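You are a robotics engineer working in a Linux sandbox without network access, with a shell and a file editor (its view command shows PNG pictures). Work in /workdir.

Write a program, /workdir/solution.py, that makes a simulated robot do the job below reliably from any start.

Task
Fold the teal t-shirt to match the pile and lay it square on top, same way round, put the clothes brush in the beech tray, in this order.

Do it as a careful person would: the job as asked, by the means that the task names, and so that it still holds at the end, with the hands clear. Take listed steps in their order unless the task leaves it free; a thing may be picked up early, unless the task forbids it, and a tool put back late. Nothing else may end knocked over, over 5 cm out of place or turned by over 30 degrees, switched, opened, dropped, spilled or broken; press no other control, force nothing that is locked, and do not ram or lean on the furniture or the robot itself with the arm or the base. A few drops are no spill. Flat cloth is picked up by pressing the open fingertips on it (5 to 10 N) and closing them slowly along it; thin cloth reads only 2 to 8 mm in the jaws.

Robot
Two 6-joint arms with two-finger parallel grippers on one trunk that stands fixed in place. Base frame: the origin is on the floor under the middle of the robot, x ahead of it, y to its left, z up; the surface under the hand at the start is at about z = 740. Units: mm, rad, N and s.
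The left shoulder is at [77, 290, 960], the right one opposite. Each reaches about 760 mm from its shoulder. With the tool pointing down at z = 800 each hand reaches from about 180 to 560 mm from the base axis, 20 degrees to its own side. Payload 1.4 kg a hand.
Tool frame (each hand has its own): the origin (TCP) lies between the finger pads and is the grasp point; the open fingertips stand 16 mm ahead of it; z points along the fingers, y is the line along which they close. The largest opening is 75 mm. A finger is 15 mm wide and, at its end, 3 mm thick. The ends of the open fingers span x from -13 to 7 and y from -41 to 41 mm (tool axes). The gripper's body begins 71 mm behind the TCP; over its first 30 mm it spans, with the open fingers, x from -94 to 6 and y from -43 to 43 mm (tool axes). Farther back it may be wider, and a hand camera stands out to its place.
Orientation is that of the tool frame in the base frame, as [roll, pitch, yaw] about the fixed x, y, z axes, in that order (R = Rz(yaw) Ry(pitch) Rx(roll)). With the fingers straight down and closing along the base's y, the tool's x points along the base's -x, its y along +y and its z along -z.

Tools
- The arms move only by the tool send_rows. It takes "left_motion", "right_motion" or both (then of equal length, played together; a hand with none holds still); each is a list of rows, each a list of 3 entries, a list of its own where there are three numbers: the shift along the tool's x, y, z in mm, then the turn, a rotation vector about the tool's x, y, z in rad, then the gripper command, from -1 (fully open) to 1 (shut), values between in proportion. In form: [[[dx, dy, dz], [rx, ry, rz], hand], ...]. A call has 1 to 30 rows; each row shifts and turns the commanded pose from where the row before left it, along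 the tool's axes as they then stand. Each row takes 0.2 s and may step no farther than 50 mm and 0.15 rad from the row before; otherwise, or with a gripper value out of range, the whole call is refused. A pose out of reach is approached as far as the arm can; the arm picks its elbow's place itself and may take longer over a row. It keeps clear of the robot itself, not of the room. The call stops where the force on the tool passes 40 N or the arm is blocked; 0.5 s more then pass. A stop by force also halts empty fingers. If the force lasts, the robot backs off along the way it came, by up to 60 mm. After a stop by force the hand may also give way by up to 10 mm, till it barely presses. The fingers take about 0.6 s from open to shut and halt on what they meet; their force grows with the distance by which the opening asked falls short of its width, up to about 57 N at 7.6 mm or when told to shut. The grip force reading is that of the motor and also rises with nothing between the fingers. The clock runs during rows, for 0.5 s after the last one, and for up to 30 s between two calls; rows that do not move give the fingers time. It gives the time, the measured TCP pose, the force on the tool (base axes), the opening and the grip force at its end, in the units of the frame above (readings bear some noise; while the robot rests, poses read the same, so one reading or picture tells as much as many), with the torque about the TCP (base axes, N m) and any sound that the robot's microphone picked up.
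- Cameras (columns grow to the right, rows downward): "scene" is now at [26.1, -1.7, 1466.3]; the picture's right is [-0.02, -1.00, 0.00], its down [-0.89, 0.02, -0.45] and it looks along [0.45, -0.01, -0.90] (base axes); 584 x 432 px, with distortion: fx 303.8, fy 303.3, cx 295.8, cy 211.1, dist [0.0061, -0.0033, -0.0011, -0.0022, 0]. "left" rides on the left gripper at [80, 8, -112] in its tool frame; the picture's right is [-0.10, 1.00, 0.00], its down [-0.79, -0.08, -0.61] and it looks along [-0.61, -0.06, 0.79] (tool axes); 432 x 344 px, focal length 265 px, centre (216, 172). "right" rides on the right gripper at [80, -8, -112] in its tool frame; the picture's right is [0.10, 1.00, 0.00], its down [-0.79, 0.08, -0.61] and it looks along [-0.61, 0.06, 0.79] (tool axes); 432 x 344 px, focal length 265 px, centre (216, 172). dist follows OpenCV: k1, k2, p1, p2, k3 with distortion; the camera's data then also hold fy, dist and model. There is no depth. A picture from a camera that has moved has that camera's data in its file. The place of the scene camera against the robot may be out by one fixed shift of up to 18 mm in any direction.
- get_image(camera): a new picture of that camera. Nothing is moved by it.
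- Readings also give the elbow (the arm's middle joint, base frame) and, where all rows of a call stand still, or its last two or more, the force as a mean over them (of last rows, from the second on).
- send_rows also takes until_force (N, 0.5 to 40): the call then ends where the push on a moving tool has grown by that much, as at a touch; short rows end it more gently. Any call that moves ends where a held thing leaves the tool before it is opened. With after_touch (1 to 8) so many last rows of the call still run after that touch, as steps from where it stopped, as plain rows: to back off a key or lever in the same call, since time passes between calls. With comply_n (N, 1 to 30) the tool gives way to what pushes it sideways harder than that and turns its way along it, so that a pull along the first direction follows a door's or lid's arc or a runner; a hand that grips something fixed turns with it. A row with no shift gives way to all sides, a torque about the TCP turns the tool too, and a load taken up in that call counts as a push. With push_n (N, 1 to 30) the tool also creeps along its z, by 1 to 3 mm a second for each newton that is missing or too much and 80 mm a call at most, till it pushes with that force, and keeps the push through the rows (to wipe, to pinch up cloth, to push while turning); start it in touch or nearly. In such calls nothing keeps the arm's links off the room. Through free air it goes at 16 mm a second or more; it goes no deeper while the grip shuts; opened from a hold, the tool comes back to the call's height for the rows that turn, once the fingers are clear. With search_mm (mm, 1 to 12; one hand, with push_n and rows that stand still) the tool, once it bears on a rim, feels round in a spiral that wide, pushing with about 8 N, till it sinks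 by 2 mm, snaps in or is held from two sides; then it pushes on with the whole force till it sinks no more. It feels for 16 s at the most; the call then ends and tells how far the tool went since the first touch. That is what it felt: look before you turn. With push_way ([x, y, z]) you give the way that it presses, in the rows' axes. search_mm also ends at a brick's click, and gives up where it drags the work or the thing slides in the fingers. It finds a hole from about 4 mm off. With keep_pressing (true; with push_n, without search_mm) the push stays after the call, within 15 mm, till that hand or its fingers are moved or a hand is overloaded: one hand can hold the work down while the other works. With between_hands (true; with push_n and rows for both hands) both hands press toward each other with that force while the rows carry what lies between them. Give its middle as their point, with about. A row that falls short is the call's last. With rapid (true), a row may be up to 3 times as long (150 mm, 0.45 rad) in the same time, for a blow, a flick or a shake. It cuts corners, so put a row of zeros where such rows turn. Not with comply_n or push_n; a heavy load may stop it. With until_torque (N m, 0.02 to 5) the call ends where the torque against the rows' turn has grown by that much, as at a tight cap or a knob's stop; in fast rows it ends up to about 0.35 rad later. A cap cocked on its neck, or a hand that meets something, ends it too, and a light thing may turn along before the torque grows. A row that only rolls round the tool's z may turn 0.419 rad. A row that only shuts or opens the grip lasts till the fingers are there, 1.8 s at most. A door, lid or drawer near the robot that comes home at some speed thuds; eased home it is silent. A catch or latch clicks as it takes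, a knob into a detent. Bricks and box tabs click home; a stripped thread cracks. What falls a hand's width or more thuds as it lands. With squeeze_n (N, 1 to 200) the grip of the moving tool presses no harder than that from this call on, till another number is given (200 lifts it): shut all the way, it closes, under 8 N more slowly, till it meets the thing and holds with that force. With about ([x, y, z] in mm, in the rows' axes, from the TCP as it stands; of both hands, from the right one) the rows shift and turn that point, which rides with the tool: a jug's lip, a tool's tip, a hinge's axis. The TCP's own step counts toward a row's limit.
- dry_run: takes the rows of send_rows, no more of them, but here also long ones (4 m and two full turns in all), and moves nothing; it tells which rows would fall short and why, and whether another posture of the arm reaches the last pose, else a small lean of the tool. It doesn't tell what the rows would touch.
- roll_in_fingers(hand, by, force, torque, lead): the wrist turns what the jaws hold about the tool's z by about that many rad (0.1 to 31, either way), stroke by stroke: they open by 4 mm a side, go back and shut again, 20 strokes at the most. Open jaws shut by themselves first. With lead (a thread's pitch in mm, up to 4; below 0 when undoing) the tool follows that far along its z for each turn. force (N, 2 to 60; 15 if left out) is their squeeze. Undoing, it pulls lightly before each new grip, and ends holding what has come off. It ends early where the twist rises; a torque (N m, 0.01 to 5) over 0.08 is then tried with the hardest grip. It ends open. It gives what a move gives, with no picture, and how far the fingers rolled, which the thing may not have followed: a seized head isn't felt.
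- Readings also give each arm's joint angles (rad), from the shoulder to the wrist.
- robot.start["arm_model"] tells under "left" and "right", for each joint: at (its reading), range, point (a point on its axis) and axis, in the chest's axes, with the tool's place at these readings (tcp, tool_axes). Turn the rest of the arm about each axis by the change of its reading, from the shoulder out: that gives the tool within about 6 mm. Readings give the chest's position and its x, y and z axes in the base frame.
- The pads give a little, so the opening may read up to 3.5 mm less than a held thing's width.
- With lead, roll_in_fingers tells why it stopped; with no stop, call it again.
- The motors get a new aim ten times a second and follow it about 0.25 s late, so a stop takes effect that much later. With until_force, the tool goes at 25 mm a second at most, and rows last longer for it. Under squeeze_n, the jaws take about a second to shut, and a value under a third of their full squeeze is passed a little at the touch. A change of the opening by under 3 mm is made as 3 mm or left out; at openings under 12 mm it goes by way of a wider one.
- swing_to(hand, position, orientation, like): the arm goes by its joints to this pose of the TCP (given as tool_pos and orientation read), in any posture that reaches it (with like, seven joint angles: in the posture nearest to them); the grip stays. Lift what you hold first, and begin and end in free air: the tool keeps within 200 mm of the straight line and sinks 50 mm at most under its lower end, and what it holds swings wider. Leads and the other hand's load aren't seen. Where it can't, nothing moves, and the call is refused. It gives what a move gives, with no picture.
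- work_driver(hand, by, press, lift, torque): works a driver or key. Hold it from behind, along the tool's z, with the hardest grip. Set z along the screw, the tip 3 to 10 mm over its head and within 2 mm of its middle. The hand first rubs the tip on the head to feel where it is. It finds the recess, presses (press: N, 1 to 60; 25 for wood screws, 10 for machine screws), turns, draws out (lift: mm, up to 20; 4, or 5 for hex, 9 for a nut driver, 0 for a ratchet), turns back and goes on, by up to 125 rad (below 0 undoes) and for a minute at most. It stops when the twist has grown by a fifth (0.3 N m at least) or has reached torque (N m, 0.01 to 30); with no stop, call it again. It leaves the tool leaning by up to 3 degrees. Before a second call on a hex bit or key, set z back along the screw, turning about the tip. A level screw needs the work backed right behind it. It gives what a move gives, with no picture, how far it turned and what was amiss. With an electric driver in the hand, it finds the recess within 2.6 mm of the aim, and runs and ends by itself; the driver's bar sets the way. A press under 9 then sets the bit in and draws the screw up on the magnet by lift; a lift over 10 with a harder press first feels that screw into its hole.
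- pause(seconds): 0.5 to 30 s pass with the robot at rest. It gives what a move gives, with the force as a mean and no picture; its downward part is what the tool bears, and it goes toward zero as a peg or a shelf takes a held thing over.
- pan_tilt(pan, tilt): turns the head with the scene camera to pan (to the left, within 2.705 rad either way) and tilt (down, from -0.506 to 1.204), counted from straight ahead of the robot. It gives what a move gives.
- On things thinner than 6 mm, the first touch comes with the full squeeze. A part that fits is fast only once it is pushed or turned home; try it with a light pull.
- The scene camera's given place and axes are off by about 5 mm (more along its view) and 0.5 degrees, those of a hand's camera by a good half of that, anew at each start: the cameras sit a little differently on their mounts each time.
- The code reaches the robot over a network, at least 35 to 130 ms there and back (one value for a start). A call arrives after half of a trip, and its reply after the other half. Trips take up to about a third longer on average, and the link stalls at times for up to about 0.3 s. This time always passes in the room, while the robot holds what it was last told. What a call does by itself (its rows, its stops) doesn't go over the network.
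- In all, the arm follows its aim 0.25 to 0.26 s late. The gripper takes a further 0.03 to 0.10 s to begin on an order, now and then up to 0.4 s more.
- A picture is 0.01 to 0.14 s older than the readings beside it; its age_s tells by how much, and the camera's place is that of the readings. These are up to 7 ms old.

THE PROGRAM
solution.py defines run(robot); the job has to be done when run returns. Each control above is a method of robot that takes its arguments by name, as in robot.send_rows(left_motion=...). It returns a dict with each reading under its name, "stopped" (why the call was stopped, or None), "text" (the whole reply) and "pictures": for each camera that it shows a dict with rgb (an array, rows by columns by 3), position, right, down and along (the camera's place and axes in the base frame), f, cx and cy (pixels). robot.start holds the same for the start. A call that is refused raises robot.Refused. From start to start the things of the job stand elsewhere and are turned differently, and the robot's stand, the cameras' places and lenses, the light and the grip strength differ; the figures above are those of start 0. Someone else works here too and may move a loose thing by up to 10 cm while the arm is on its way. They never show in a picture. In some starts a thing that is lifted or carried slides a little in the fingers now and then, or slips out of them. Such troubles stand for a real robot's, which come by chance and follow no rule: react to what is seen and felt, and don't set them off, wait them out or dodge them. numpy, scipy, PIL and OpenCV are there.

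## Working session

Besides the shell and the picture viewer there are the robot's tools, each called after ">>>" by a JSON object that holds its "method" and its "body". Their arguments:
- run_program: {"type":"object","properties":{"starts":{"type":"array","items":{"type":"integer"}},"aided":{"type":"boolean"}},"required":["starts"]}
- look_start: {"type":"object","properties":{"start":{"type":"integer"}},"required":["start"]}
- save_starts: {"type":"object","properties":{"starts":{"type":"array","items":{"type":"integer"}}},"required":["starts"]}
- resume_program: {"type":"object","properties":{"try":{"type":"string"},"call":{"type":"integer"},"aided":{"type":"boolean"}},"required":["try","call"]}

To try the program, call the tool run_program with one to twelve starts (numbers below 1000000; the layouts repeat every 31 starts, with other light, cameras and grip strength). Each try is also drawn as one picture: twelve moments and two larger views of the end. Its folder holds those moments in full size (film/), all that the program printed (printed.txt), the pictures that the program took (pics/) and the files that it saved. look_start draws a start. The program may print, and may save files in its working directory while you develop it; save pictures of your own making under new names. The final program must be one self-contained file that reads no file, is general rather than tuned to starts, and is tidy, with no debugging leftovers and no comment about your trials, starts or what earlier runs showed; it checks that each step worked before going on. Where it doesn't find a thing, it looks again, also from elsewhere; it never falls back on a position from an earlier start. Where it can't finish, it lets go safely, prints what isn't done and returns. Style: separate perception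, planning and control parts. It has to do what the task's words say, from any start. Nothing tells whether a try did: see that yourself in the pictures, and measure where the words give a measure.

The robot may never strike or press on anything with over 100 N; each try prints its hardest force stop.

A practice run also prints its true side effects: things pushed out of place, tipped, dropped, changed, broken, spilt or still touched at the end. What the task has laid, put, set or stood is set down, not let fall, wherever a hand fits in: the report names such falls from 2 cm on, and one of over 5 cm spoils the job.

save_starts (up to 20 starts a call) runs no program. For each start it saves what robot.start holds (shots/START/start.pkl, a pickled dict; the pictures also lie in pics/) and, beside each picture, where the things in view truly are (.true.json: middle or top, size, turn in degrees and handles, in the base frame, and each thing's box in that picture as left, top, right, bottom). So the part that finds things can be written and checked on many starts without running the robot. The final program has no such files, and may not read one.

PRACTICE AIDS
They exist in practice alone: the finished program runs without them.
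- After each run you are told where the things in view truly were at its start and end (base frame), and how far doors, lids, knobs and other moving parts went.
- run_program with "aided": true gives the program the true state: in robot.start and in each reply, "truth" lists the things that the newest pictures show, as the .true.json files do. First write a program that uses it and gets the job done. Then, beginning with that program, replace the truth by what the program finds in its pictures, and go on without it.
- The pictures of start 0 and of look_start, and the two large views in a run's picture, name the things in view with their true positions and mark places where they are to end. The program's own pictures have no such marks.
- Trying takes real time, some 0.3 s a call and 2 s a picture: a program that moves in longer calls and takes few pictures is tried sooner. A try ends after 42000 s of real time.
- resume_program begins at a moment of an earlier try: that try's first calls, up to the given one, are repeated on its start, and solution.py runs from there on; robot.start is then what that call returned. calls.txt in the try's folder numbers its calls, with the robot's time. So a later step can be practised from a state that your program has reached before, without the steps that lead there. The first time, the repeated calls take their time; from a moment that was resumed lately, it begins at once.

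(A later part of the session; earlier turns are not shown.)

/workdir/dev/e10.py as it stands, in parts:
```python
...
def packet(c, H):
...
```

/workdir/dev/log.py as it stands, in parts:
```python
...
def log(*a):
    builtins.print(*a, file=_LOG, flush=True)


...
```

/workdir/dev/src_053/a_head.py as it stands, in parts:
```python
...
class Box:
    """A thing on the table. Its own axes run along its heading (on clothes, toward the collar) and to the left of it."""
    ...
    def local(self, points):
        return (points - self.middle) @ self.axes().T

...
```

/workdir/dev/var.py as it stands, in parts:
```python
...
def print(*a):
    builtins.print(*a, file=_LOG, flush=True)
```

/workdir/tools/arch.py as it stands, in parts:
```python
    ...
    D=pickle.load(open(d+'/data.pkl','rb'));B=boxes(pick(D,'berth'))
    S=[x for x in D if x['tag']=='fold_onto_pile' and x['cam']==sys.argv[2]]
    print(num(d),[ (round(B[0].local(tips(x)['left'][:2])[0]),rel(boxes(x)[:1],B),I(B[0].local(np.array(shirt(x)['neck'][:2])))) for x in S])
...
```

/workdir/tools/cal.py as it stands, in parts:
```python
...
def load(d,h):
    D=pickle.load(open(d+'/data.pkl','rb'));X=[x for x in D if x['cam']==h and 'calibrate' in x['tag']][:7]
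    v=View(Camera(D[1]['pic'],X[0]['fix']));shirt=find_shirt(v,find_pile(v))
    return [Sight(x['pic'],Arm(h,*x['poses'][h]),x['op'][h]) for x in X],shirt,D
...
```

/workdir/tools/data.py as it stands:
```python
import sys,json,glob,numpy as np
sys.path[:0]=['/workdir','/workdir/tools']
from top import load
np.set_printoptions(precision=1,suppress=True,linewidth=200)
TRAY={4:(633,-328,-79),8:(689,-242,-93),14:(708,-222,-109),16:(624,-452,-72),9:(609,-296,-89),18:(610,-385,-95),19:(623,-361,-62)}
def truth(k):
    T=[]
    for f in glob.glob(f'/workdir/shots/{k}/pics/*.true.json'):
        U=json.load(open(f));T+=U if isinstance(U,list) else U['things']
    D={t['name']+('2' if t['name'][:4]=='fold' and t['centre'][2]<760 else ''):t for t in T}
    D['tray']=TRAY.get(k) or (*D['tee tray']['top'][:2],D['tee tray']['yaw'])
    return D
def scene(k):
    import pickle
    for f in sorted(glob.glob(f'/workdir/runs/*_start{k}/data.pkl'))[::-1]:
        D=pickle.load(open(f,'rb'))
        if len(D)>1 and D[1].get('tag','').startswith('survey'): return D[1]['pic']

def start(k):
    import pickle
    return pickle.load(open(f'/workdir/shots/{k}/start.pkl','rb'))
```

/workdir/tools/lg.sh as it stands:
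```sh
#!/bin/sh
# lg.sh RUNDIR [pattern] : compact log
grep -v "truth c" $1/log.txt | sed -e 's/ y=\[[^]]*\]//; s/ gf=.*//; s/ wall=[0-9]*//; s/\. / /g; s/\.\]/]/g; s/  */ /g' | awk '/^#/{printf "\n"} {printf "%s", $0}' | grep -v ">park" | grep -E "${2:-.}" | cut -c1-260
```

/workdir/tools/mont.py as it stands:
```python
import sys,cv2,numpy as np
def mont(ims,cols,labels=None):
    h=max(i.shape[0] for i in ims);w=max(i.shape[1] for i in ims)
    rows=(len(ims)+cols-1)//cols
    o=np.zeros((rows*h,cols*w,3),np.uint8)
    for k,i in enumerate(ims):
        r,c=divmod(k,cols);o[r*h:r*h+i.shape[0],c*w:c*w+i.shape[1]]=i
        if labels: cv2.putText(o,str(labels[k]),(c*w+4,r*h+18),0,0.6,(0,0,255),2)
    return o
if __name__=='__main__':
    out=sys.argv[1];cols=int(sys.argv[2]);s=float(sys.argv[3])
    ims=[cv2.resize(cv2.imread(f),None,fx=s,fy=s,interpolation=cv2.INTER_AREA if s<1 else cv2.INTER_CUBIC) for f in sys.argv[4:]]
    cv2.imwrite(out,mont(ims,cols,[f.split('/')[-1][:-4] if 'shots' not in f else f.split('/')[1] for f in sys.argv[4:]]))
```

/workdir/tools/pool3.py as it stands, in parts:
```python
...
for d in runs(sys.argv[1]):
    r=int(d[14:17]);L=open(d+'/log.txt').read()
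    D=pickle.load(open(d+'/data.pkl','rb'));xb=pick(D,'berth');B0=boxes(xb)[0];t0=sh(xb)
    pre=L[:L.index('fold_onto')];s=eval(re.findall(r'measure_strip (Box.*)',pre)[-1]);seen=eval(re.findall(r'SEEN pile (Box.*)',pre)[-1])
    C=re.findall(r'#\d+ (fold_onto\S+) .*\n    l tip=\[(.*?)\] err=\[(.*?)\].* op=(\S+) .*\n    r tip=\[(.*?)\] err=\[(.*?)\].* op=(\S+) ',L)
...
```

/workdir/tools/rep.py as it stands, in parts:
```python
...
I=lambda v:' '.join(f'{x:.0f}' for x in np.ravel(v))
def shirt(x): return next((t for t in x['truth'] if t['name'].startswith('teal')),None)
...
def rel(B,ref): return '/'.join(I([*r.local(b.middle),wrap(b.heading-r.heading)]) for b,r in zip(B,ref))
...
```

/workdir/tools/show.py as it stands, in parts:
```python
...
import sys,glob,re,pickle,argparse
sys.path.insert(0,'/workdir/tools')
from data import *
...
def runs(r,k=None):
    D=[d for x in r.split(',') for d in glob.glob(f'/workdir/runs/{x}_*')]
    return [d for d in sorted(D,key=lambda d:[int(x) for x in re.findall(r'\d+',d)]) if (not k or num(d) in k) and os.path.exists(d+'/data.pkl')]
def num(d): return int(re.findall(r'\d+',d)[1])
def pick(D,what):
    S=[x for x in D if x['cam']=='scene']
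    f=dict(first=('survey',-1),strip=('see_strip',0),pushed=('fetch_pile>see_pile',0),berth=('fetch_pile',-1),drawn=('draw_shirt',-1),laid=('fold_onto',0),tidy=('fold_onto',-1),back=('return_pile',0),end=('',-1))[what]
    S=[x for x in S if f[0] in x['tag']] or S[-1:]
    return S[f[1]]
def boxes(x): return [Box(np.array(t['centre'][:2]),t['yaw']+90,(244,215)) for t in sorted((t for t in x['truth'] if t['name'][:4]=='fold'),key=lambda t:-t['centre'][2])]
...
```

>>> {"method": "run_program", "body": {"starts": [249,250,252,254,256,258,260,264,267,233], "aided": true}}

```text
start 249: the program ran to its end; ended at 283 s after 139 calls; force stops 0; side effects: none; picture: runs/056_start249/film.png
truly, at the start (base frame, mm): teal t-shirt middle [438.0, 56.0, 747.0], its own corners (two of the hem, then the upper outer ends) [[274.0, 217.0, 742.0], [256.0, -67.0, 742.0], [472.0, -183.0, 742.0], [550.0, 281.0, 742.0]], the middle of its top edge [627.0, 27.0, 746.0], 67% lying open; clothes brush middle [266.0, 273.0, 756.0], turned -1.0 degrees; tee tray top [575.0, -381.0, 745.0], turned -78.0 degrees; folded teal t-shirt middle [311.0, -351.0, 771.0], turned -85.0 degrees; folded teal t-shirt middle [312.0, -344.0, 750.0], turned -88.0 degrees; beech tray middle [575.0, -381.0, 752.0], turned -78.0 degrees
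truly, at the end (base frame, mm): teal t-shirt middle [325.0, -340.0, 793.0], its own corners (two of the hem, then the upper outer ends) [[434.0, -315.0, 789.0], [436.0, -411.0, 787.0], [365.0, -272.0, 791.0], [384.0, -404.0, 796.0]], the middle of its top edge [450.0, -346.0, 783.0], 27% lying open; clothes brush middle [579.0, -392.0, 761.0], turned 13.0 degrees; tee tray top [575.0, -381.0, 745.0], turned -78.0 degrees; folded teal t-shirt middle [335.0, -336.0, 771.0], turned -88.0 degrees; folded teal t-shirt middle [343.0, -332.0, 750.0], turned -88.0 degrees; wheel knob middle [420.0, 530.0, 749.0], turned -90.0 degrees; beech tray middle [575.0, -381.0, 752.0], turned -78.0 degrees; yellow slider middle [422.0, 602.0, 757.0], turned -102.0 degrees

start 250: the program ran to its end; ended at 288 s after 144 calls; force stops 0; side effects: none; picture: runs/056_start250/film.png
truly, at the start (base frame, mm): teal t-shirt middle [422.0, 66.0, 747.0], its own corners (two of the hem, then the upper outer ends) [[260.0, 229.0, 742.0], [238.0, -55.0, 742.0], [453.0, -174.0, 742.0], [537.0, 290.0, 742.0]], the middle of its top edge [611.0, 35.0, 746.0], 67% lying open; clothes brush middle [289.0, 319.0, 756.0], turned -147.0 degrees; tee tray top [524.0, -376.0, 745.0], turned -88.0 degrees; folded teal t-shirt middle [313.0, -376.0, 771.0], turned -87.0 degrees; folded teal t-shirt middle [311.0, -371.0, 750.0], turned -90.0 degrees; beech tray middle [524.0, -376.0, 752.0], turned -88.0 degrees
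truly, at the end (base frame, mm): teal t-shirt middle [314.0, -375.0, 792.0], its own corners (two of the hem, then the upper outer ends) [[419.0, -345.0, 788.0], [410.0, -436.0, 789.0], [366.0, -349.0, 790.0], [369.0, -429.0, 796.0]], the middle of its top edge [441.0, -393.0, 783.0], 30% lying open; clothes brush middle [530.0, -384.0, 761.0], turned -176.0 degrees; tee tray top [524.0, -376.0, 745.0], turned -88.0 degrees; folded teal t-shirt middle [325.0, -372.0, 771.0], turned -91.0 degrees; folded teal t-shirt middle [341.0, -371.0, 750.0], turned -88.0 degrees; beech tray middle [524.0, -376.0, 752.0], turned -88.0 degrees; wheel knob middle [420.0, 530.0, 749.0], turned -90.0 degrees; yellow slider middle [422.0, 602.0, 757.0], turned -102.0 degrees

start 252: the program ran to its end; ended at 281 s after 143 calls; force stops 0; side effects: none; picture: runs/056_start252/film.png
truly, at the start (base frame, mm): teal t-shirt middle [450.0, 96.0, 747.0], its own corners (two of the hem, then the upper outer ends) [[286.0, 257.0, 742.0], [268.0, -27.0, 742.0], [484.0, -143.0, 742.0], [562.0, 321.0, 742.0]], the middle of its top edge [639.0, 68.0, 746.0], 67% lying open; clothes brush middle [423.0, 406.0, 756.0], turned -74.0 degrees; tee tray top [633.0, -328.0, 745.0], turned -79.0 degrees; folded teal t-shirt middle [359.0, -341.0, 771.0], turned -90.0 degrees; folded teal t-shirt middle [356.0, -338.0, 750.0], turned -92.0 degrees; beech tray middle [633.0, -328.0, 752.0], turned -79.0 degrees
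truly, at the end (base frame, mm): teal t-shirt middle [363.0, -350.0, 794.0], its own corners (two of the hem, then the upper outer ends) [[457.0, -334.0, 792.0], [464.0, -373.0, 790.0], [425.0, -310.0, 791.0], [409.0, -409.0, 796.0]], the middle of its top edge [486.0, -352.0, 782.0], 28% lying open; clothes brush middle [633.0, -330.0, 761.0], turned 10.0 degrees; tee tray top [633.0, -328.0, 745.0], turned -79.0 degrees; folded teal t-shirt middle [368.0, -343.0, 771.0], turned -88.0 degrees; folded teal t-shirt middle [377.0, -340.0, 750.0], turned -88.0 degrees

start 254: the program ran to its end; ended at 269 s after 136 calls; force stops 0; side effects: none; picture: runs/056_start254/film.png
truly, at the start (base frame, mm): teal t-shirt middle [453.0, 49.0, 747.0], its own corners (two of the hem, then the upper outer ends) [[303.0, 223.0, 742.0], [261.0, -59.0, 742.0], [467.0, -193.0, 742.0], [583.0, 264.0, 742.0]], the middle of its top edge [639.0, 5.0, 746.0], 67% lying open; clothes brush middle [281.0, 395.0, 756.0], turned 95.0 degrees; tee tray top [619.0, -286.0, 745.0], turned -120.0 degrees; folded teal t-shirt middle [310.0, -354.0, 771.0], turned -92.0 degrees; folded teal t-shirt middle [307.0, -353.0, 750.0], turned -95.0 degrees; wheel knob middle [420.0, 530.0, 749.0], turned -90.0 degrees; beech tray middle [619.0, -286.0, 752.0], turned -120.0 degrees
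truly, at the end (base frame, mm): teal t-shirt middle [311.0, -355.0, 793.0], its own corners (two of the hem, then the upper outer ends) [[421.0, -341.0, 789.0], [417.0, -421.0, 790.0], [342.0, -288.0, 793.0], [362.0, -413.0, 796.0]], the middle of its top edge [434.0, -361.0, 782.0], 27% lying open; clothes brush middle [624.0, -280.0, 761.0], turned 154.0 degrees; tee tray top [619.0, -286.0, 745.0], turned -120.0 degrees; folded teal t-shirt middle [317.0, -355.0, 771.0], turned -91.0 degrees; folded teal t-shirt middle [321.0, -355.0, 750.0], turned -91.0 degrees; wheel knob middle [420.0, 530.0, 749.0], turned -90.0 degrees; yellow slider middle [422.0, 602.0, 757.0], turned -102.0 degrees

start 256: the program ran to its end; ended at 274 s after 136 calls; force stops 0; side effects: none; picture: runs/056_start256/film.png
truly, at the start (base frame, mm): teal t-shirt middle [499.0, 105.0, 747.0], its own corners (two of the hem, then the upper outer ends) [[317.0, 245.0, 742.0], [334.0, -39.0, 742.0], [563.0, -128.0, 742.0], [583.0, 343.0, 742.0]], the middle of its top edge [691.0, 101.0, 746.0], 66% lying open; clothes brush middle [487.0, 445.0, 756.0], turned -88.0 degrees; folded teal t-shirt middle [357.0, -293.0, 771.0], turned -91.0 degrees; folded teal t-shirt middle [354.0, -291.0, 750.0], turned -94.0 degrees
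truly, at the end (base frame, mm): teal t-shirt middle [357.0, -289.0, 792.0], its own corners (two of the hem, then the upper outer ends) [[448.0, -259.0, 791.0], [456.0, -348.0, 789.0], [410.0, -261.0, 790.0], [414.0, -331.0, 794.0]], the middle of its top edge [486.0, -298.0, 781.0], 31% lying open; clothes brush middle [689.0, -251.0, 761.0], turned 178.0 degrees; tee tray top [689.0, -242.0, 745.0], turned -93.0 degrees; folded teal t-shirt middle [369.0, -290.0, 750.0], turned -91.0 degrees; wheel knob middle [470.0, 580.0, 749.0], turned -90.0 degrees

start 258: the program ran to its end; ended at 278 s after 133 calls; force stops 0; side effects: none; picture: runs/056_start258/film.png
truly, at the start (base frame, mm): teal t-shirt middle [380.0, 161.0, 747.0], its own corners (two of the hem, then the upper outer ends) [[215.0, 321.0, 742.0], [199.0, 37.0, 742.0], [416.0, -78.0, 742.0], [490.0, 387.0, 742.0]], the middle of its top edge [570.0, 134.0, 746.0], 66% lying open; clothes brush middle [310.0, 463.0, 756.0], turned -21.0 degrees; tee tray top [531.0, -172.0, 745.0], turned -100.0 degrees; wheel knob middle [420.0, 630.0, 749.0], turned -90.0 degrees; folded teal t-shirt middle [312.0, -294.0, 771.0], turned -88.0 degrees; folded teal t-shirt middle [309.0, -290.0, 750.0], turned -91.0 degrees; yellow slider middle [422.0, 702.0, 757.0], turned -102.0 degrees; beech tray middle [531.0, -172.0, 752.0], turned -100.0 degrees; red slider middle [422.0, 785.0, 757.0], turned -82.0 degrees; stop peg middle [495.0, 730.0, 755.0], turned -90.0 degrees
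truly, at the end (base frame, mm): teal t-shirt middle [318.0, -298.0, 793.0], its own corners (two of the hem, then the upper outer ends) [[430.0, -259.0, 785.0], [431.0, -390.0, 794.0], [362.0, -259.0, 791.0], [360.0, -358.0, 794.0]], the middle of its top edge [438.0, -296.0, 783.0], 28% lying open; clothes brush middle [533.0, -162.0, 761.0], turned -9.0 degrees; tee tray top [531.0, -172.0, 745.0], turned -100.0 degrees; folded teal t-shirt middle [325.0, -301.0, 771.0], turned -92.0 degrees; folded teal t-shirt middle [335.0, -295.0, 750.0], turned -89.0 degrees; beech tray middle [531.0, -172.0, 752.0], turned -100.0 degrees

start 260: the program ran to its end; ended at 285 s after 146 calls; force stops 0; side effects: none; picture: runs/056_start260/film.png
truly, at the start (base frame, mm): teal t-shirt middle [434.0, 37.0, 747.0], its own corners (two of the hem, then the upper outer ends) [[270.0, 198.0, 742.0], [252.0, -86.0, 742.0], [468.0, -202.0, 743.0], [546.0, 262.0, 743.0]], the middle of its top edge [623.0, 9.0, 746.0], 67% lying open; clothes brush middle [429.0, 329.0, 756.0], turned 33.0 degrees; wheel knob middle [470.0, 530.0, 749.0], turned -90.0 degrees; folded teal t-shirt middle [361.0, -416.0, 771.0], turned -89.0 degrees; yellow slider middle [472.0, 602.0, 757.0], turned -102.0 degrees; folded teal t-shirt middle [358.0, -412.0, 750.0], turned -91.0 degrees; red slider middle [472.0, 685.0, 757.0], turned -82.0 degrees; stop peg middle [545.0, 630.0, 755.0], turned -90.0 degrees; beech tray middle [625.0, -296.0, 752.0], turned -76.0 degrees
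truly, at the end (base frame, mm): teal t-shirt middle [364.0, -424.0, 793.0], its own corners (two of the hem, then the upper outer ends) [[476.0, -384.0, 789.0], [482.0, -473.0, 790.0], [411.0, -380.0, 791.0], [419.0, -473.0, 799.0]], the middle of its top edge [479.0, -428.0, 788.0], 28% lying open; clothes brush middle [624.0, -292.0, 761.0], turned -166.0 degrees; tee tray top [625.0, -296.0, 745.0], turned -76.0 degrees; folded teal t-shirt middle [371.0, -415.0, 771.0], turned -87.0 degrees; folded teal t-shirt middle [390.0, -412.0, 750.0], turned -87.0 degrees; wheel knob middle [470.0, 530.0, 749.0], turned -90.0 degrees

start 264: the program ran to its end; ended at 307 s after 155 calls; force stops 0; side effects: none; picture: runs/056_start264/film.png
truly, at the start (base frame, mm): teal t-shirt middle [509.0, -53.0, 747.0], its own corners (two of the hem, then the upper outer ends) [[351.0, 114.0, 742.0], [322.0, -169.0, 742.0], [534.0, -293.0, 742.0], [629.0, 168.0, 742.0]], the middle of its top edge [697.0, -88.0, 746.0], 67% lying open; clothes brush middle [460.0, 302.0, 756.0], turned -80.0 degrees; wheel knob middle [470.0, 430.0, 749.0], turned -90.0 degrees; folded teal t-shirt middle [357.0, -476.0, 771.0], turned -87.0 degrees; yellow slider middle [472.0, 502.0, 757.0], turned -102.0 degrees; folded teal t-shirt middle [356.0, -471.0, 750.0], turned -89.0 degrees; red slider middle [472.0, 585.0, 757.0], turned -82.0 degrees; stop peg middle [545.0, 530.0, 755.0], turned -90.0 degrees; blue slider middle [472.0, 668.0, 757.0], turned -85.0 degrees; beech tray middle [624.0, -452.0, 752.0], turned -72.0 degrees; treat wheel middle [570.0, 630.0, 749.0], turned -90.0 degrees
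truly, at the end (base frame, mm): teal t-shirt middle [357.0, -475.0, 793.0], its own corners (two of the hem, then the upper outer ends) [[454.0, -427.0, 789.0], [463.0, -513.0, 789.0], [404.0, -426.0, 792.0], [412.0, -523.0, 798.0]], the middle of its top edge [481.0, -480.0, 784.0], 29% lying open; clothes brush middle [628.0, -464.0, 761.0], turned -157.0 degrees; tee tray top [624.0, -452.0, 745.0], turned -72.0 degrees; folded teal t-shirt middle [363.0, -474.0, 771.0], turned -84.0 degrees; folded teal t-shirt middle [371.0, -468.0, 750.0], turned -85.0 degrees; wheel knob middle [470.0, 430.0, 749.0], turned -90.0 degrees; yellow slider middle [472.0, 502.0, 757.0], turned -102.0 degrees

start 267: the program ran to its end; ended at 302 s after 152 calls; force stops 0; side effects: none; picture: runs/056_start267/film.png
truly, at the start (base frame, mm): teal t-shirt middle [464.0, -69.0, 747.0], its own corners (two of the hem, then the upper outer ends) [[301.0, 93.0, 742.0], [281.0, -191.0, 742.0], [496.0, -308.0, 742.0], [577.0, 156.0, 742.0]], the middle of its top edge [653.0, -99.0, 746.0], 66% lying open; clothes brush middle [366.0, 276.0, 756.0], turned -103.0 degrees; tee tray top [623.0, -362.0, 745.0], turned -62.0 degrees; folded teal t-shirt middle [362.0, -476.0, 771.0], turned -91.0 degrees; folded teal t-shirt middle [359.0, -474.0, 750.0], turned -94.0 degrees
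truly, at the end (base frame, mm): teal t-shirt middle [366.0, -481.0, 793.0], its own corners (two of the hem, then the upper outer ends) [[484.0, -453.0, 786.0], [466.0, -553.0, 789.0], [414.0, -430.0, 791.0], [410.0, -546.0, 799.0]], the middle of its top edge [489.0, -480.0, 783.0], 27% lying open; clothes brush middle [631.0, -370.0, 761.0], turned -152.0 degrees; tee tray top [623.0, -362.0, 745.0], turned -62.0 degrees; folded teal t-shirt middle [374.0, -475.0, 771.0], turned -89.0 degrees; folded teal t-shirt middle [381.0, -472.0, 750.0], turned -89.0 degrees; wheel knob middle [470.0, 430.0, 749.0], turned -90.0 degrees; yellow slider middle [472.0, 502.0, 757.0], turned -102.0 degrees; stop peg middle [545.0, 530.0, 755.0], turned -90.0 degrees; red slider middle [472.0, 585.0, 757.0], turned -82.0 degrees

start 233: the program ran to its end; ended at 311 s after 156 calls; force stops 0; side effects: none; picture: runs/056_start233/film.png
truly, at the start (base frame, mm): teal t-shirt middle [509.0, -53.0, 747.0], its own corners (two of the hem, then the upper outer ends) [[351.0, 114.0, 742.0], [322.0, -169.0, 742.0], [534.0, -293.0, 742.0], [629.0, 168.0, 742.0]], the middle of its top edge [697.0, -88.0, 746.0], 67% lying open; clothes brush middle [460.0, 302.0, 756.0], turned -80.0 degrees; tee tray top [624.0, -452.0, 745.0], turned -72.0 degrees; folded teal t-shirt middle [357.0, -476.0, 771.0], turned -87.0 degrees; folded teal t-shirt middle [356.0, -471.0, 750.0], turned -89.0 degrees; wheel knob middle [470.0, 430.0, 749.0], turned -90.0 degrees
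truly, at the end (base frame, mm): teal t-shirt middle [362.0, -477.0, 792.0], its own corners (two of the hem, then the upper outer ends) [[467.0, -438.0, 786.0], [470.0, -522.0, 790.0], [410.0, -433.0, 791.0], [424.0, -526.0, 797.0]], the middle of its top edge [485.0, -480.0, 783.0], 28% lying open; clothes brush middle [617.0, -471.0, 761.0], turned -164.0 degrees; tee tray top [620.0, -453.0, 745.0], turned -72.0 degrees; folded teal t-shirt middle [369.0, -474.0, 771.0], turned -87.0 degrees; folded teal t-shirt middle [384.0, -467.0, 750.0], turned -85.0 degrees; wheel knob middle [470.0, 430.0, 749.0], turned -90.0 degrees; yellow slider middle [472.0, 502.0, 757.0], turned -102.0 degrees
```

```bash
cd /workdir; cat > tools/arch4.py <<'E'
import sys;sys.path.insert(0,'/workdir/tools')
from arch import *
for d in runs(sys.argv[1]):
    D=pickle.load(open(d+'/data.pkl','rb'));B=boxes(pick(D,'berth'));L=open(d+'/log.txt').read();seen=eval(re.findall(r'SEEN pile (Box.*)',L[:L.index('fold_onto')])[-1])
    x=[x for x in D if x['tag']=='fold_onto_pile' and x['cam']=='left'][0];y=pick(D,'tidy');f=re.search(r'follow_top (.*)',L).group(1)
    nk=lambda x:I(B[0].local(np.array(shirt(x)['neck'][:2]))[1])
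    print(num(d),'ask',' '.join(' '.join(a) for a in re.findall(r'askew (\S+) (\S+)',L))[:-4],'over',re.search(r'overhang (\S+)',L).group(1),'neck',nk(x),'>',nk(y),'drag',rel(boxes(x)[:1],B),'seen',rel([eval(f)],B) if 'Box' in f else '-','then',rel(boxes(y)[::-1],B[::-1]),'|',packet(pick(D,'end')),'TEXT%d'%L.count('TEXT') if 'TEXT' in L else '',open(d+'/printed.txt').read()[:40].strip() if 'square' in open(d+'/printed.txt').read() else '')
E
python3 tools/arch4.py 056; python3 tools/show.py 056 laid,end -s 0.7 -c 5
```

```text
233 ask 1.2 -4.0 5.0  over 27.0 neck -18 > -18 drag -7 -1 -3 seen -9 3 -3 then 0 0 0/-7 -1 -3 | top L99 R111 a107,105 fold L94 R93 a-117,-111 neck 116 -12 hem 100 98 z38 TEXT1 
249 ask 0.5 -4.0 5.2  over 31.0 neck -33 > -13 drag 0 0 0 seen - then 0 0 0/0 0 0 | top L96 R106 a106,106 fold L94 R77 a-110,-122 neck 115 -14 hem 100 98 z39  
250 ask 0.7 -4.0 2.8  over 20.0 neck -26 > -20 drag -9 3 -3 seen -9 4 -4 then 0 0 0/-9 3 -3 | top L89 R129 a114,90 fold L104 R83 a-114,-119 neck 116 -19 hem 94 86 z39  
252 ask 0.5 -4.0 4.3  over 27.0 neck -28 > -14 drag 0 0 0 seen - then 0 0 0/0 0 0 | top L89 R126 a111,105 fold L102 R89 a-103,-110 neck 118 -13 hem 89 95 z46  
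254 ask 0.6 -4.0 3.1  over 22.0 neck -14 > -3 drag -1 -0 0 seen - then 0 0 0/-1 -0 0 | top L99 R97 a113,112 fold L95 R90 a-109,-112 neck 117 -4 hem 104 101 z39  
256 ask -0.1 0.0 4.2 over 29.0 neck -18 > 1 drag 0 0 0 seen - then 0 0 0/0 0 0 | top L105 R119 a103,102 fold L108 R101 a-124,-110 neck 117 -6 hem 78 88 z41  
258 ask -0.2 0.0 2.6 over 23.0 neck -1 > 12 drag -2 -0 1 seen - then 0 0 0/-2 -0 1 | top L108 R105 a98,107 fold L100 R97 a-118,-99 neck 113 9 hem 103 109 z43  
260 ask 1.3 -4.0 1.6  over 13.0 neck -20 > -12 drag -41 9 -6 seen -42 6 -7 then 4 -0 0/-4 3 1 | top L104 R128 a99,92 fold L90 R99 a-113,-119 neck 107 -19 hem 106 108 z39  
264 ask -0.9 -4.0 3.9  over 31.0 neck -30 > -18 drag 0 0 0 seen - then 0 0 0/0 0 0 | top L100 R115 a102,106 fold L108 R81 a-103,-116 neck 117 -18 hem 95 95 z38  
267 ask -1.5 -4.0 2.6  over 28.0 neck -21 > -6 drag 0 0 0 seen - then 0 0 0/0 0 0 | top L95 R119 a109,99 fold L91 R83 a-108,-118 neck 115 -7 hem 110 91 z39  
```

View /workdir/v/a.png

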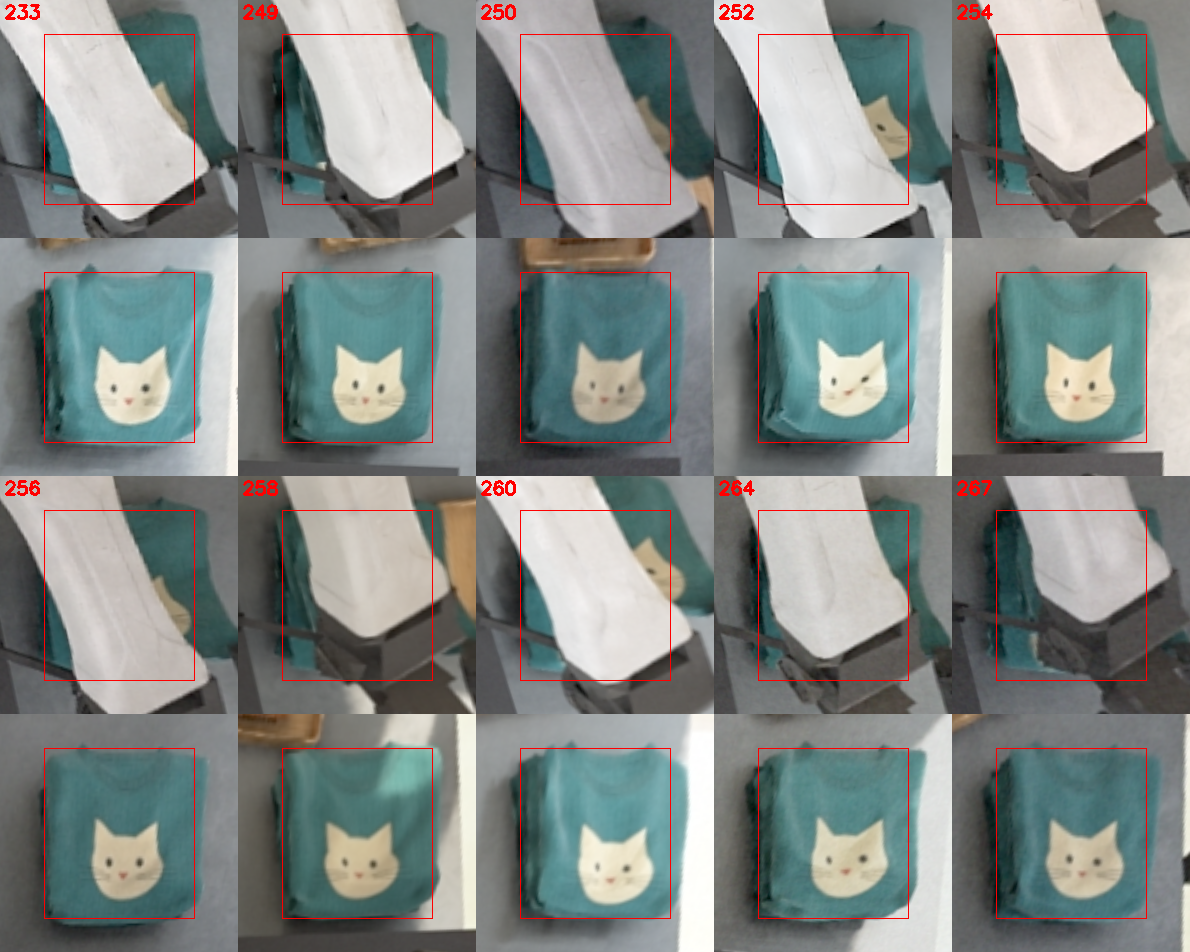

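```bash
cd /workdir; cp -r src dev/src_056; grep -B8 -A12 TEXT runs/056_start233/log.txt | cut -c1-260; cat runs/056_*/printed.txt | head; echo; sh tools/lg.sh runs/053_start218 | grep -E "pic scene|NOTE" | cut -c1-230 | tail -32
```

```text
#36 pic left survey>shift_brush>grasp_brush
   NOTE find_brush Box(np.array([455., 304]), 10.0, (118, 43))
#37 survey>shift_brush>grasp_brush>lower t=53.4 wall=41 
    l tip=[453. 305. 751.] err=[-2.  1. -1.] rot=1 z=[ 0.  0. -1.] y=[-0.17  0.99  0.  ] F=[ 0. -0.  0.] op=75.0 gf=0
#38 survey>shift_brush>grasp_brush t=55.3 wall=43 
    l tip=[451. 304. 749.] err=[-4.  0. -3.] rot=1 z=[-0.01  0.   -1.  ] y=[-0.17  0.99  0.  ] F=[-4.  0.  0.] op=39.3 gf=54
#39 survey>shift_brush t=57.4 wall=46 stopped in row 9 (left hand): the held thing left the tool; the commanded pose is now the measured one
    l tip=[388. 392. 789.] err=[ 11. -16.   0.] rot=5 z=[-0.01  0.   -1.  ] y=[-0.57  0.82  0.01] F=[-1. -1. -0.] op=0.0 gf=38
   TEXT ['stopped in row 9 (left hand): the held thing left the tool; the commanded pose is now the measured one']
#40 survey>shift_brush t=58.2 wall=46 
    l tip=[377. 409. 788.] err=[-1.  0. -1.] rot=0 z=[-0.01 -0.   -1.  ] y=[-0.64  0.77  0.  ] F=[ 2. -1. -1.] op=0.0 gf=38
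#41 survey>shift_brush>let_go t=60.4 wall=48 
    l tip=[378. 410. 860.] err=[0. 1. 1.] rot=0 z=[-0.01 -0.   -1.  ] y=[-0.64  0.77  0.  ] F=[-1. -0. -2.] op=57.4 gf=0
#42 survey>park t=62.8 wall=49 
    l tip=[ 327.  350. 1090.] err=[-3. -0.  0.] rot=1 z=[ 0.64  0.12 -0.76] y=[-0.18  0.98  0.  ] F=[ 0.  0. -3.] op=57.4 gf=0
#43 pic scene survey
   truth clothes [422.0, 346.0, 756.0] 21.0
   truth folded  [357.0, -476.0, 771.0] 3.0
   truth folded  [356.0, -471.0, 750.0] 1.0
   NOTE find_brush Box(np.array([421., 348]), 20.5, (118, 43))
   SEEN brush Box(np.array([421., 348]), 20.5, (118, 43))

#3 pic scene survey truth folded [311.0, -351.0, 771.0] 5.0 truth folded [312.0, -344.0, 750.0] 2.0 SEEN pile Box(np.array([313., -351]), 3.6, (234, 204)) SEEN tray Box(np.array([577., -381]), -78.0, (191, 102)) NOTE find_brush Bo
#17 pic right survey>calibrate_hands>calibrate NOTE cal right [-4 14 -2] [ 3 -2 0] [-3 -0 2] True
#32 pic left survey>calibrate_hands>calibrate NOTE cal left [ 4 -1 3] [ 1 -1 2] [-2 0 -1] True
#34 pic scene survey>calibrate_hands>see_shirt truth folded [311.0, -351.0, 771.0] 5.0 truth folded [312.0, -344.0, 750.0] 2.0 SEEN t-shirt ndarray NOTE find_brush Box(np.array([268., 273]), -91.2, (118, 43)) SEEN brush Box(np.arr
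#36 pic left survey>shift_brush>grasp_brush NOTE find_brush Box(np.array([270., 280]), -89.0, (118, 43))
#44 pic scene survey truth folded [311.0, -351.0, 771.0] 5.0 truth folded [312.0, -344.0, 750.0] 2.0 NOTE find_brush Box(np.array([284., 535]), 79.6, (118, 43)) SEEN brush Box(np.array([284., 535]), 79.6, (118, 43)) SEEN t-shirt n
#57 pic scene fetch_pile>see_strip>see_shirt truth folded [311.0, -351.0, 771.0] 5.0 truth folded [312.0, -344.0, 750.0] 2.0 SEEN t-shirt ndarray NOTE measure_strip Box(np.array([435., 187]), 78.0, (481, 199)) SEEN pile Box(np.arr
#70 pic scene fetch_pile>push_pile>see_pile truth folded [260.0, -220.0, 771.0] 45.0 truth folded [256.0, -220.0, 750.0] 42.0 SEEN pile Box(np.array([262., -221]), 44.2, (234, 204))
#79 pic scene fetch_pile>see_pile truth folded [348.0, -181.0, 771.0] 79.0 truth folded [349.0, -178.0, 750.0] 76.0 SEEN pile Box(np.array([348., -181]), 77.5, (234, 204)) SEEN t-shirt ndarray NOTE measure_strip Box(np.array([435.
#90 pic scene fold_onto_pile>see_pile truth folded [340.0, -195.0, 771.0] 73.0 truth folded [349.0, -178.0, 750.0] 76.0 SEEN pile Box(np.array([344., -187]), 78.2, (234, 204))
#100 pic scene return_pile>see_pile truth folded [307.0, -201.0, 771.0] 4.0 truth folded [328.0, -191.0, 750.0] 7.0 SEEN pile Box(np.array([308., -203]), 9.8, (234, 204)) NOTE plan_arcs [[-77.0, -15.0], [-77.0, 9.0]]
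#113 pic scene return_pile>push_pile>see_pile truth folded [321.0, -342.0, 771.0] 0.0 truth folded [342.0, -337.0, 750.0] 3.0 SEEN pile Box(np.array([322., -344]), 6.3, (234, 204)) NOTE find_brush Box(np.array([284., 535]), 79.7, 
#115 pic left put_brush_in_tray>shift_brush>grasp_brush NOTE find_brush Box(np.array([285., 536]), 80.2, (118, 43))
#124 pic scene put_brush_in_tray truth folded [321.0, -342.0, 771.0] 0.0 truth folded [342.0, -337.0, 750.0] 3.0 NOTE find_brush Box(np.array([401., 4]), 0.1, (118, 43)) SEEN brush Box(np.array([401., 4]), 0.1, (118, 43)) SEEN tra
#126 pic right put_brush_in_tray>shift_brush>grasp_brush NOTE find_brush Box(np.array([395., 6]), 0.4, (118, 43))
#132 pic right put_brush_in_tray>shift_brush NOTE follow_tray Box(np.array([572., -382]), -78.0, (191, 102))
#141 pic scene put_brush_in_tray truth folded [321.0, -342.0, 771.0] 0.0 truth folded [342.0, -337.0, 750.0] 3.0 NOTE find_brush Box(np.array([391., 2]), 0.7, (118, 43)) SEEN brush Box(np.array([391., 2]), 0.7, (118, 43)) SEEN tra
#143 pic right put_brush_in_tray>shift_brush>grasp_brush NOTE find_brush Box(np.array([387., 3]), -1.3, (118, 43))
#149 pic right put_brush_in_tray>shift_brush NOTE follow_tray Box(np.array([573., -382]), -77.8, (191, 102))
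#158 pic scene put_brush_in_tray truth folded [321.0, -342.0, 771.0] 0.0 truth folded [342.0, -337.0, 750.0] 3.0 NOTE find_brush Box(np.array([391., -2]), -0.8, (118, 43)) SEEN brush Box(np.array([391., -2]), -0.8, (118, 43)) SEEN
#160 pic right put_brush_in_tray>shift_brush>grasp_brush NOTE find_brush Box(np.array([387., -0]), -0.6, (118, 43))
#166 pic right put_brush_in_tray>shift_brush NOTE follow_tray Box(np.array([572., -382]), -78.2, (191, 102))
#175 pic scene put_brush_in_tray truth folded [321.0, -342.0, 771.0] 0.0 truth folded [342.0, -337.0, 750.0] 3.0 NOTE find_brush Box(np.array([389., -1]), 0.0, (118, 43)) SEEN brush Box(np.array([389., -1]), 0.0, (118, 43)) SEEN t
#177 pic right put_brush_in_tray>shift_brush>grasp_brush NOTE find_brush Box(np.array([385., 1]), 0.0, (118, 43))
#183 pic right put_brush_in_tray>shift_brush NOTE follow_tray Box(np.array([573., -382]), -78.2, (191, 102))
#192 pic scene put_brush_in_tray truth folded [321.0, -342.0, 771.0] 0.0 truth folded [342.0, -337.0, 750.0] 3.0 NOTE find_brush Box(np.array([388., -0]), 0.5, (118, 43)) SEEN brush Box(np.array([388., -0]), 0.5, (118, 43)) SEEN t
#194 pic right put_brush_in_tray>shift_brush>grasp_brush NOTE find_brush Box(np.array([384., 0]), -1.4, (118, 43))
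#200 pic right put_brush_in_tray>shift_brush NOTE follow_tray Box(np.array([574., -382]), -77.9, (191, 102))
#209 pic scene put_brush_in_tray truth folded [321.0, -342.0, 771.0] 0.0 truth folded [342.0, -337.0, 750.0] 3.0 NOTE find_brush Box(np.array([386., -0]), -0.5, (118, 43)) SEEN brush Box(np.array([386., -0]), -0.5, (118, 43)) SEEN
#211 pic right put_brush_in_tray>shift_brush>grasp_brush NOTE find_brush Box(np.array([382., 2]), -0.7, (118, 43))
#217 pic right put_brush_in_tray>shift_brush NOTE follow_tray Box(np.array([573., -382]), -77.9, (191, 102))
#222 pic scene put_brush_in_tray truth folded [321.0, -342.0, 771.0] 0.0 truth folded [342.0, -337.0, 750.0] 3.0 NOTE find_brush Box(np.array([589., -403]), -79.4, (118, 43)) SEEN brush Box(np.array([589., -403]), -79.4, (118, 43)
```

```bash
cd /workdir && ls && wc -l src/*.py && ls runs | tail -30
```

```text
__pycache__
dev
mk.sh
pics
runs
shots
solution.py
src
start0
tools
v
  104 src/a_head.py
  430 src/b_see.py
  151 src/c_kin.py
  348 src/d_plan.py
  199 src/e_ctl.py
  320 src/f_job.py
 1552 total
053_start220
053_start221
053_start223
053_start225
053_start227
053_start228
053_start229
053_start231
053_start233
053_start234
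053_start236
054_start221
055_start11
055_start218
055_start221
055_start223
055_start225
055_start227
055_start233
055_start236
056_start233
056_start249
056_start250
056_start252
056_start254
056_start256
056_start258
056_start260
056_start264
056_start267
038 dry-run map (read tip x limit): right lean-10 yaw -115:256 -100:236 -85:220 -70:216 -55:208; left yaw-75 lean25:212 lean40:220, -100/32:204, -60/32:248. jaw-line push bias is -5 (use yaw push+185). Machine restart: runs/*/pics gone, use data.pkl
039 (skew V, slide sleeve, jaw skew +4): near piles + layout 16 OK. new: 2 pile not put back, 7 brush stuck at handover, 19 brush not moved, 9 knob pushed (brush rest), 18 tray dragged
039 causes: 7 close-view colour threshold; 19 brush moved during descent & lies on its side (finder must accept); 18 follow_tray false None + put-back too low hooked tray; 9 low carry swept knob, yaw flipped 180 at tray heading 90; 2 skim aborts in return push. tools/pics.py COLS RUN:start:n
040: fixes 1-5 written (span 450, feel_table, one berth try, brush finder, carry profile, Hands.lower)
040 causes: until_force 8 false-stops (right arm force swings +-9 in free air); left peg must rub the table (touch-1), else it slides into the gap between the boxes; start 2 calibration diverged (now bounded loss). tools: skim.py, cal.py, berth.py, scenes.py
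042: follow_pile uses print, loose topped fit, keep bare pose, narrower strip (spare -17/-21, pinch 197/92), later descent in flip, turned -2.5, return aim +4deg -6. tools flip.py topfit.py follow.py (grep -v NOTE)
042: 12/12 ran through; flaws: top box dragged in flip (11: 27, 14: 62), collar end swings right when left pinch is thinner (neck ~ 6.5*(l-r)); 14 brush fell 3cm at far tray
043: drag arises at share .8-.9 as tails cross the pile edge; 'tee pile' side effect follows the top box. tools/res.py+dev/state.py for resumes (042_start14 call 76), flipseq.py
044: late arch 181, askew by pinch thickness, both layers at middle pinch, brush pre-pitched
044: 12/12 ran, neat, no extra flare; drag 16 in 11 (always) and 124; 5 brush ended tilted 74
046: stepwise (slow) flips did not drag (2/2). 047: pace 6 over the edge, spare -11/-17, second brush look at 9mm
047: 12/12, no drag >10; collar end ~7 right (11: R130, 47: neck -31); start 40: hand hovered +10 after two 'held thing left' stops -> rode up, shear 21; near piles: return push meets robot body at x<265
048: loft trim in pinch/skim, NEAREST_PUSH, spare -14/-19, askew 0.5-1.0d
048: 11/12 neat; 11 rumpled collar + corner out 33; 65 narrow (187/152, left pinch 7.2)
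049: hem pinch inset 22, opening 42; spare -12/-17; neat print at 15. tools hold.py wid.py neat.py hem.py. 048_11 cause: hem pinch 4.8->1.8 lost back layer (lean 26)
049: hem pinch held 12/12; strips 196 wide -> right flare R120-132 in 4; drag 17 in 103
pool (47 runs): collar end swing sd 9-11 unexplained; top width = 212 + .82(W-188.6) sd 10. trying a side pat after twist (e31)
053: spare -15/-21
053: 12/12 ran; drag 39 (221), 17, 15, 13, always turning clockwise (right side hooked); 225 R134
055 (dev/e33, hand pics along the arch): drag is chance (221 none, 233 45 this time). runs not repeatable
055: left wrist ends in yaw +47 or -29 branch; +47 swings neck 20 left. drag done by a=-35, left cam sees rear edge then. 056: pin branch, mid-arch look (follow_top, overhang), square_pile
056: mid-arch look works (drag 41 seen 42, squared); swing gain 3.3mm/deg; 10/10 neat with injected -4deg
```

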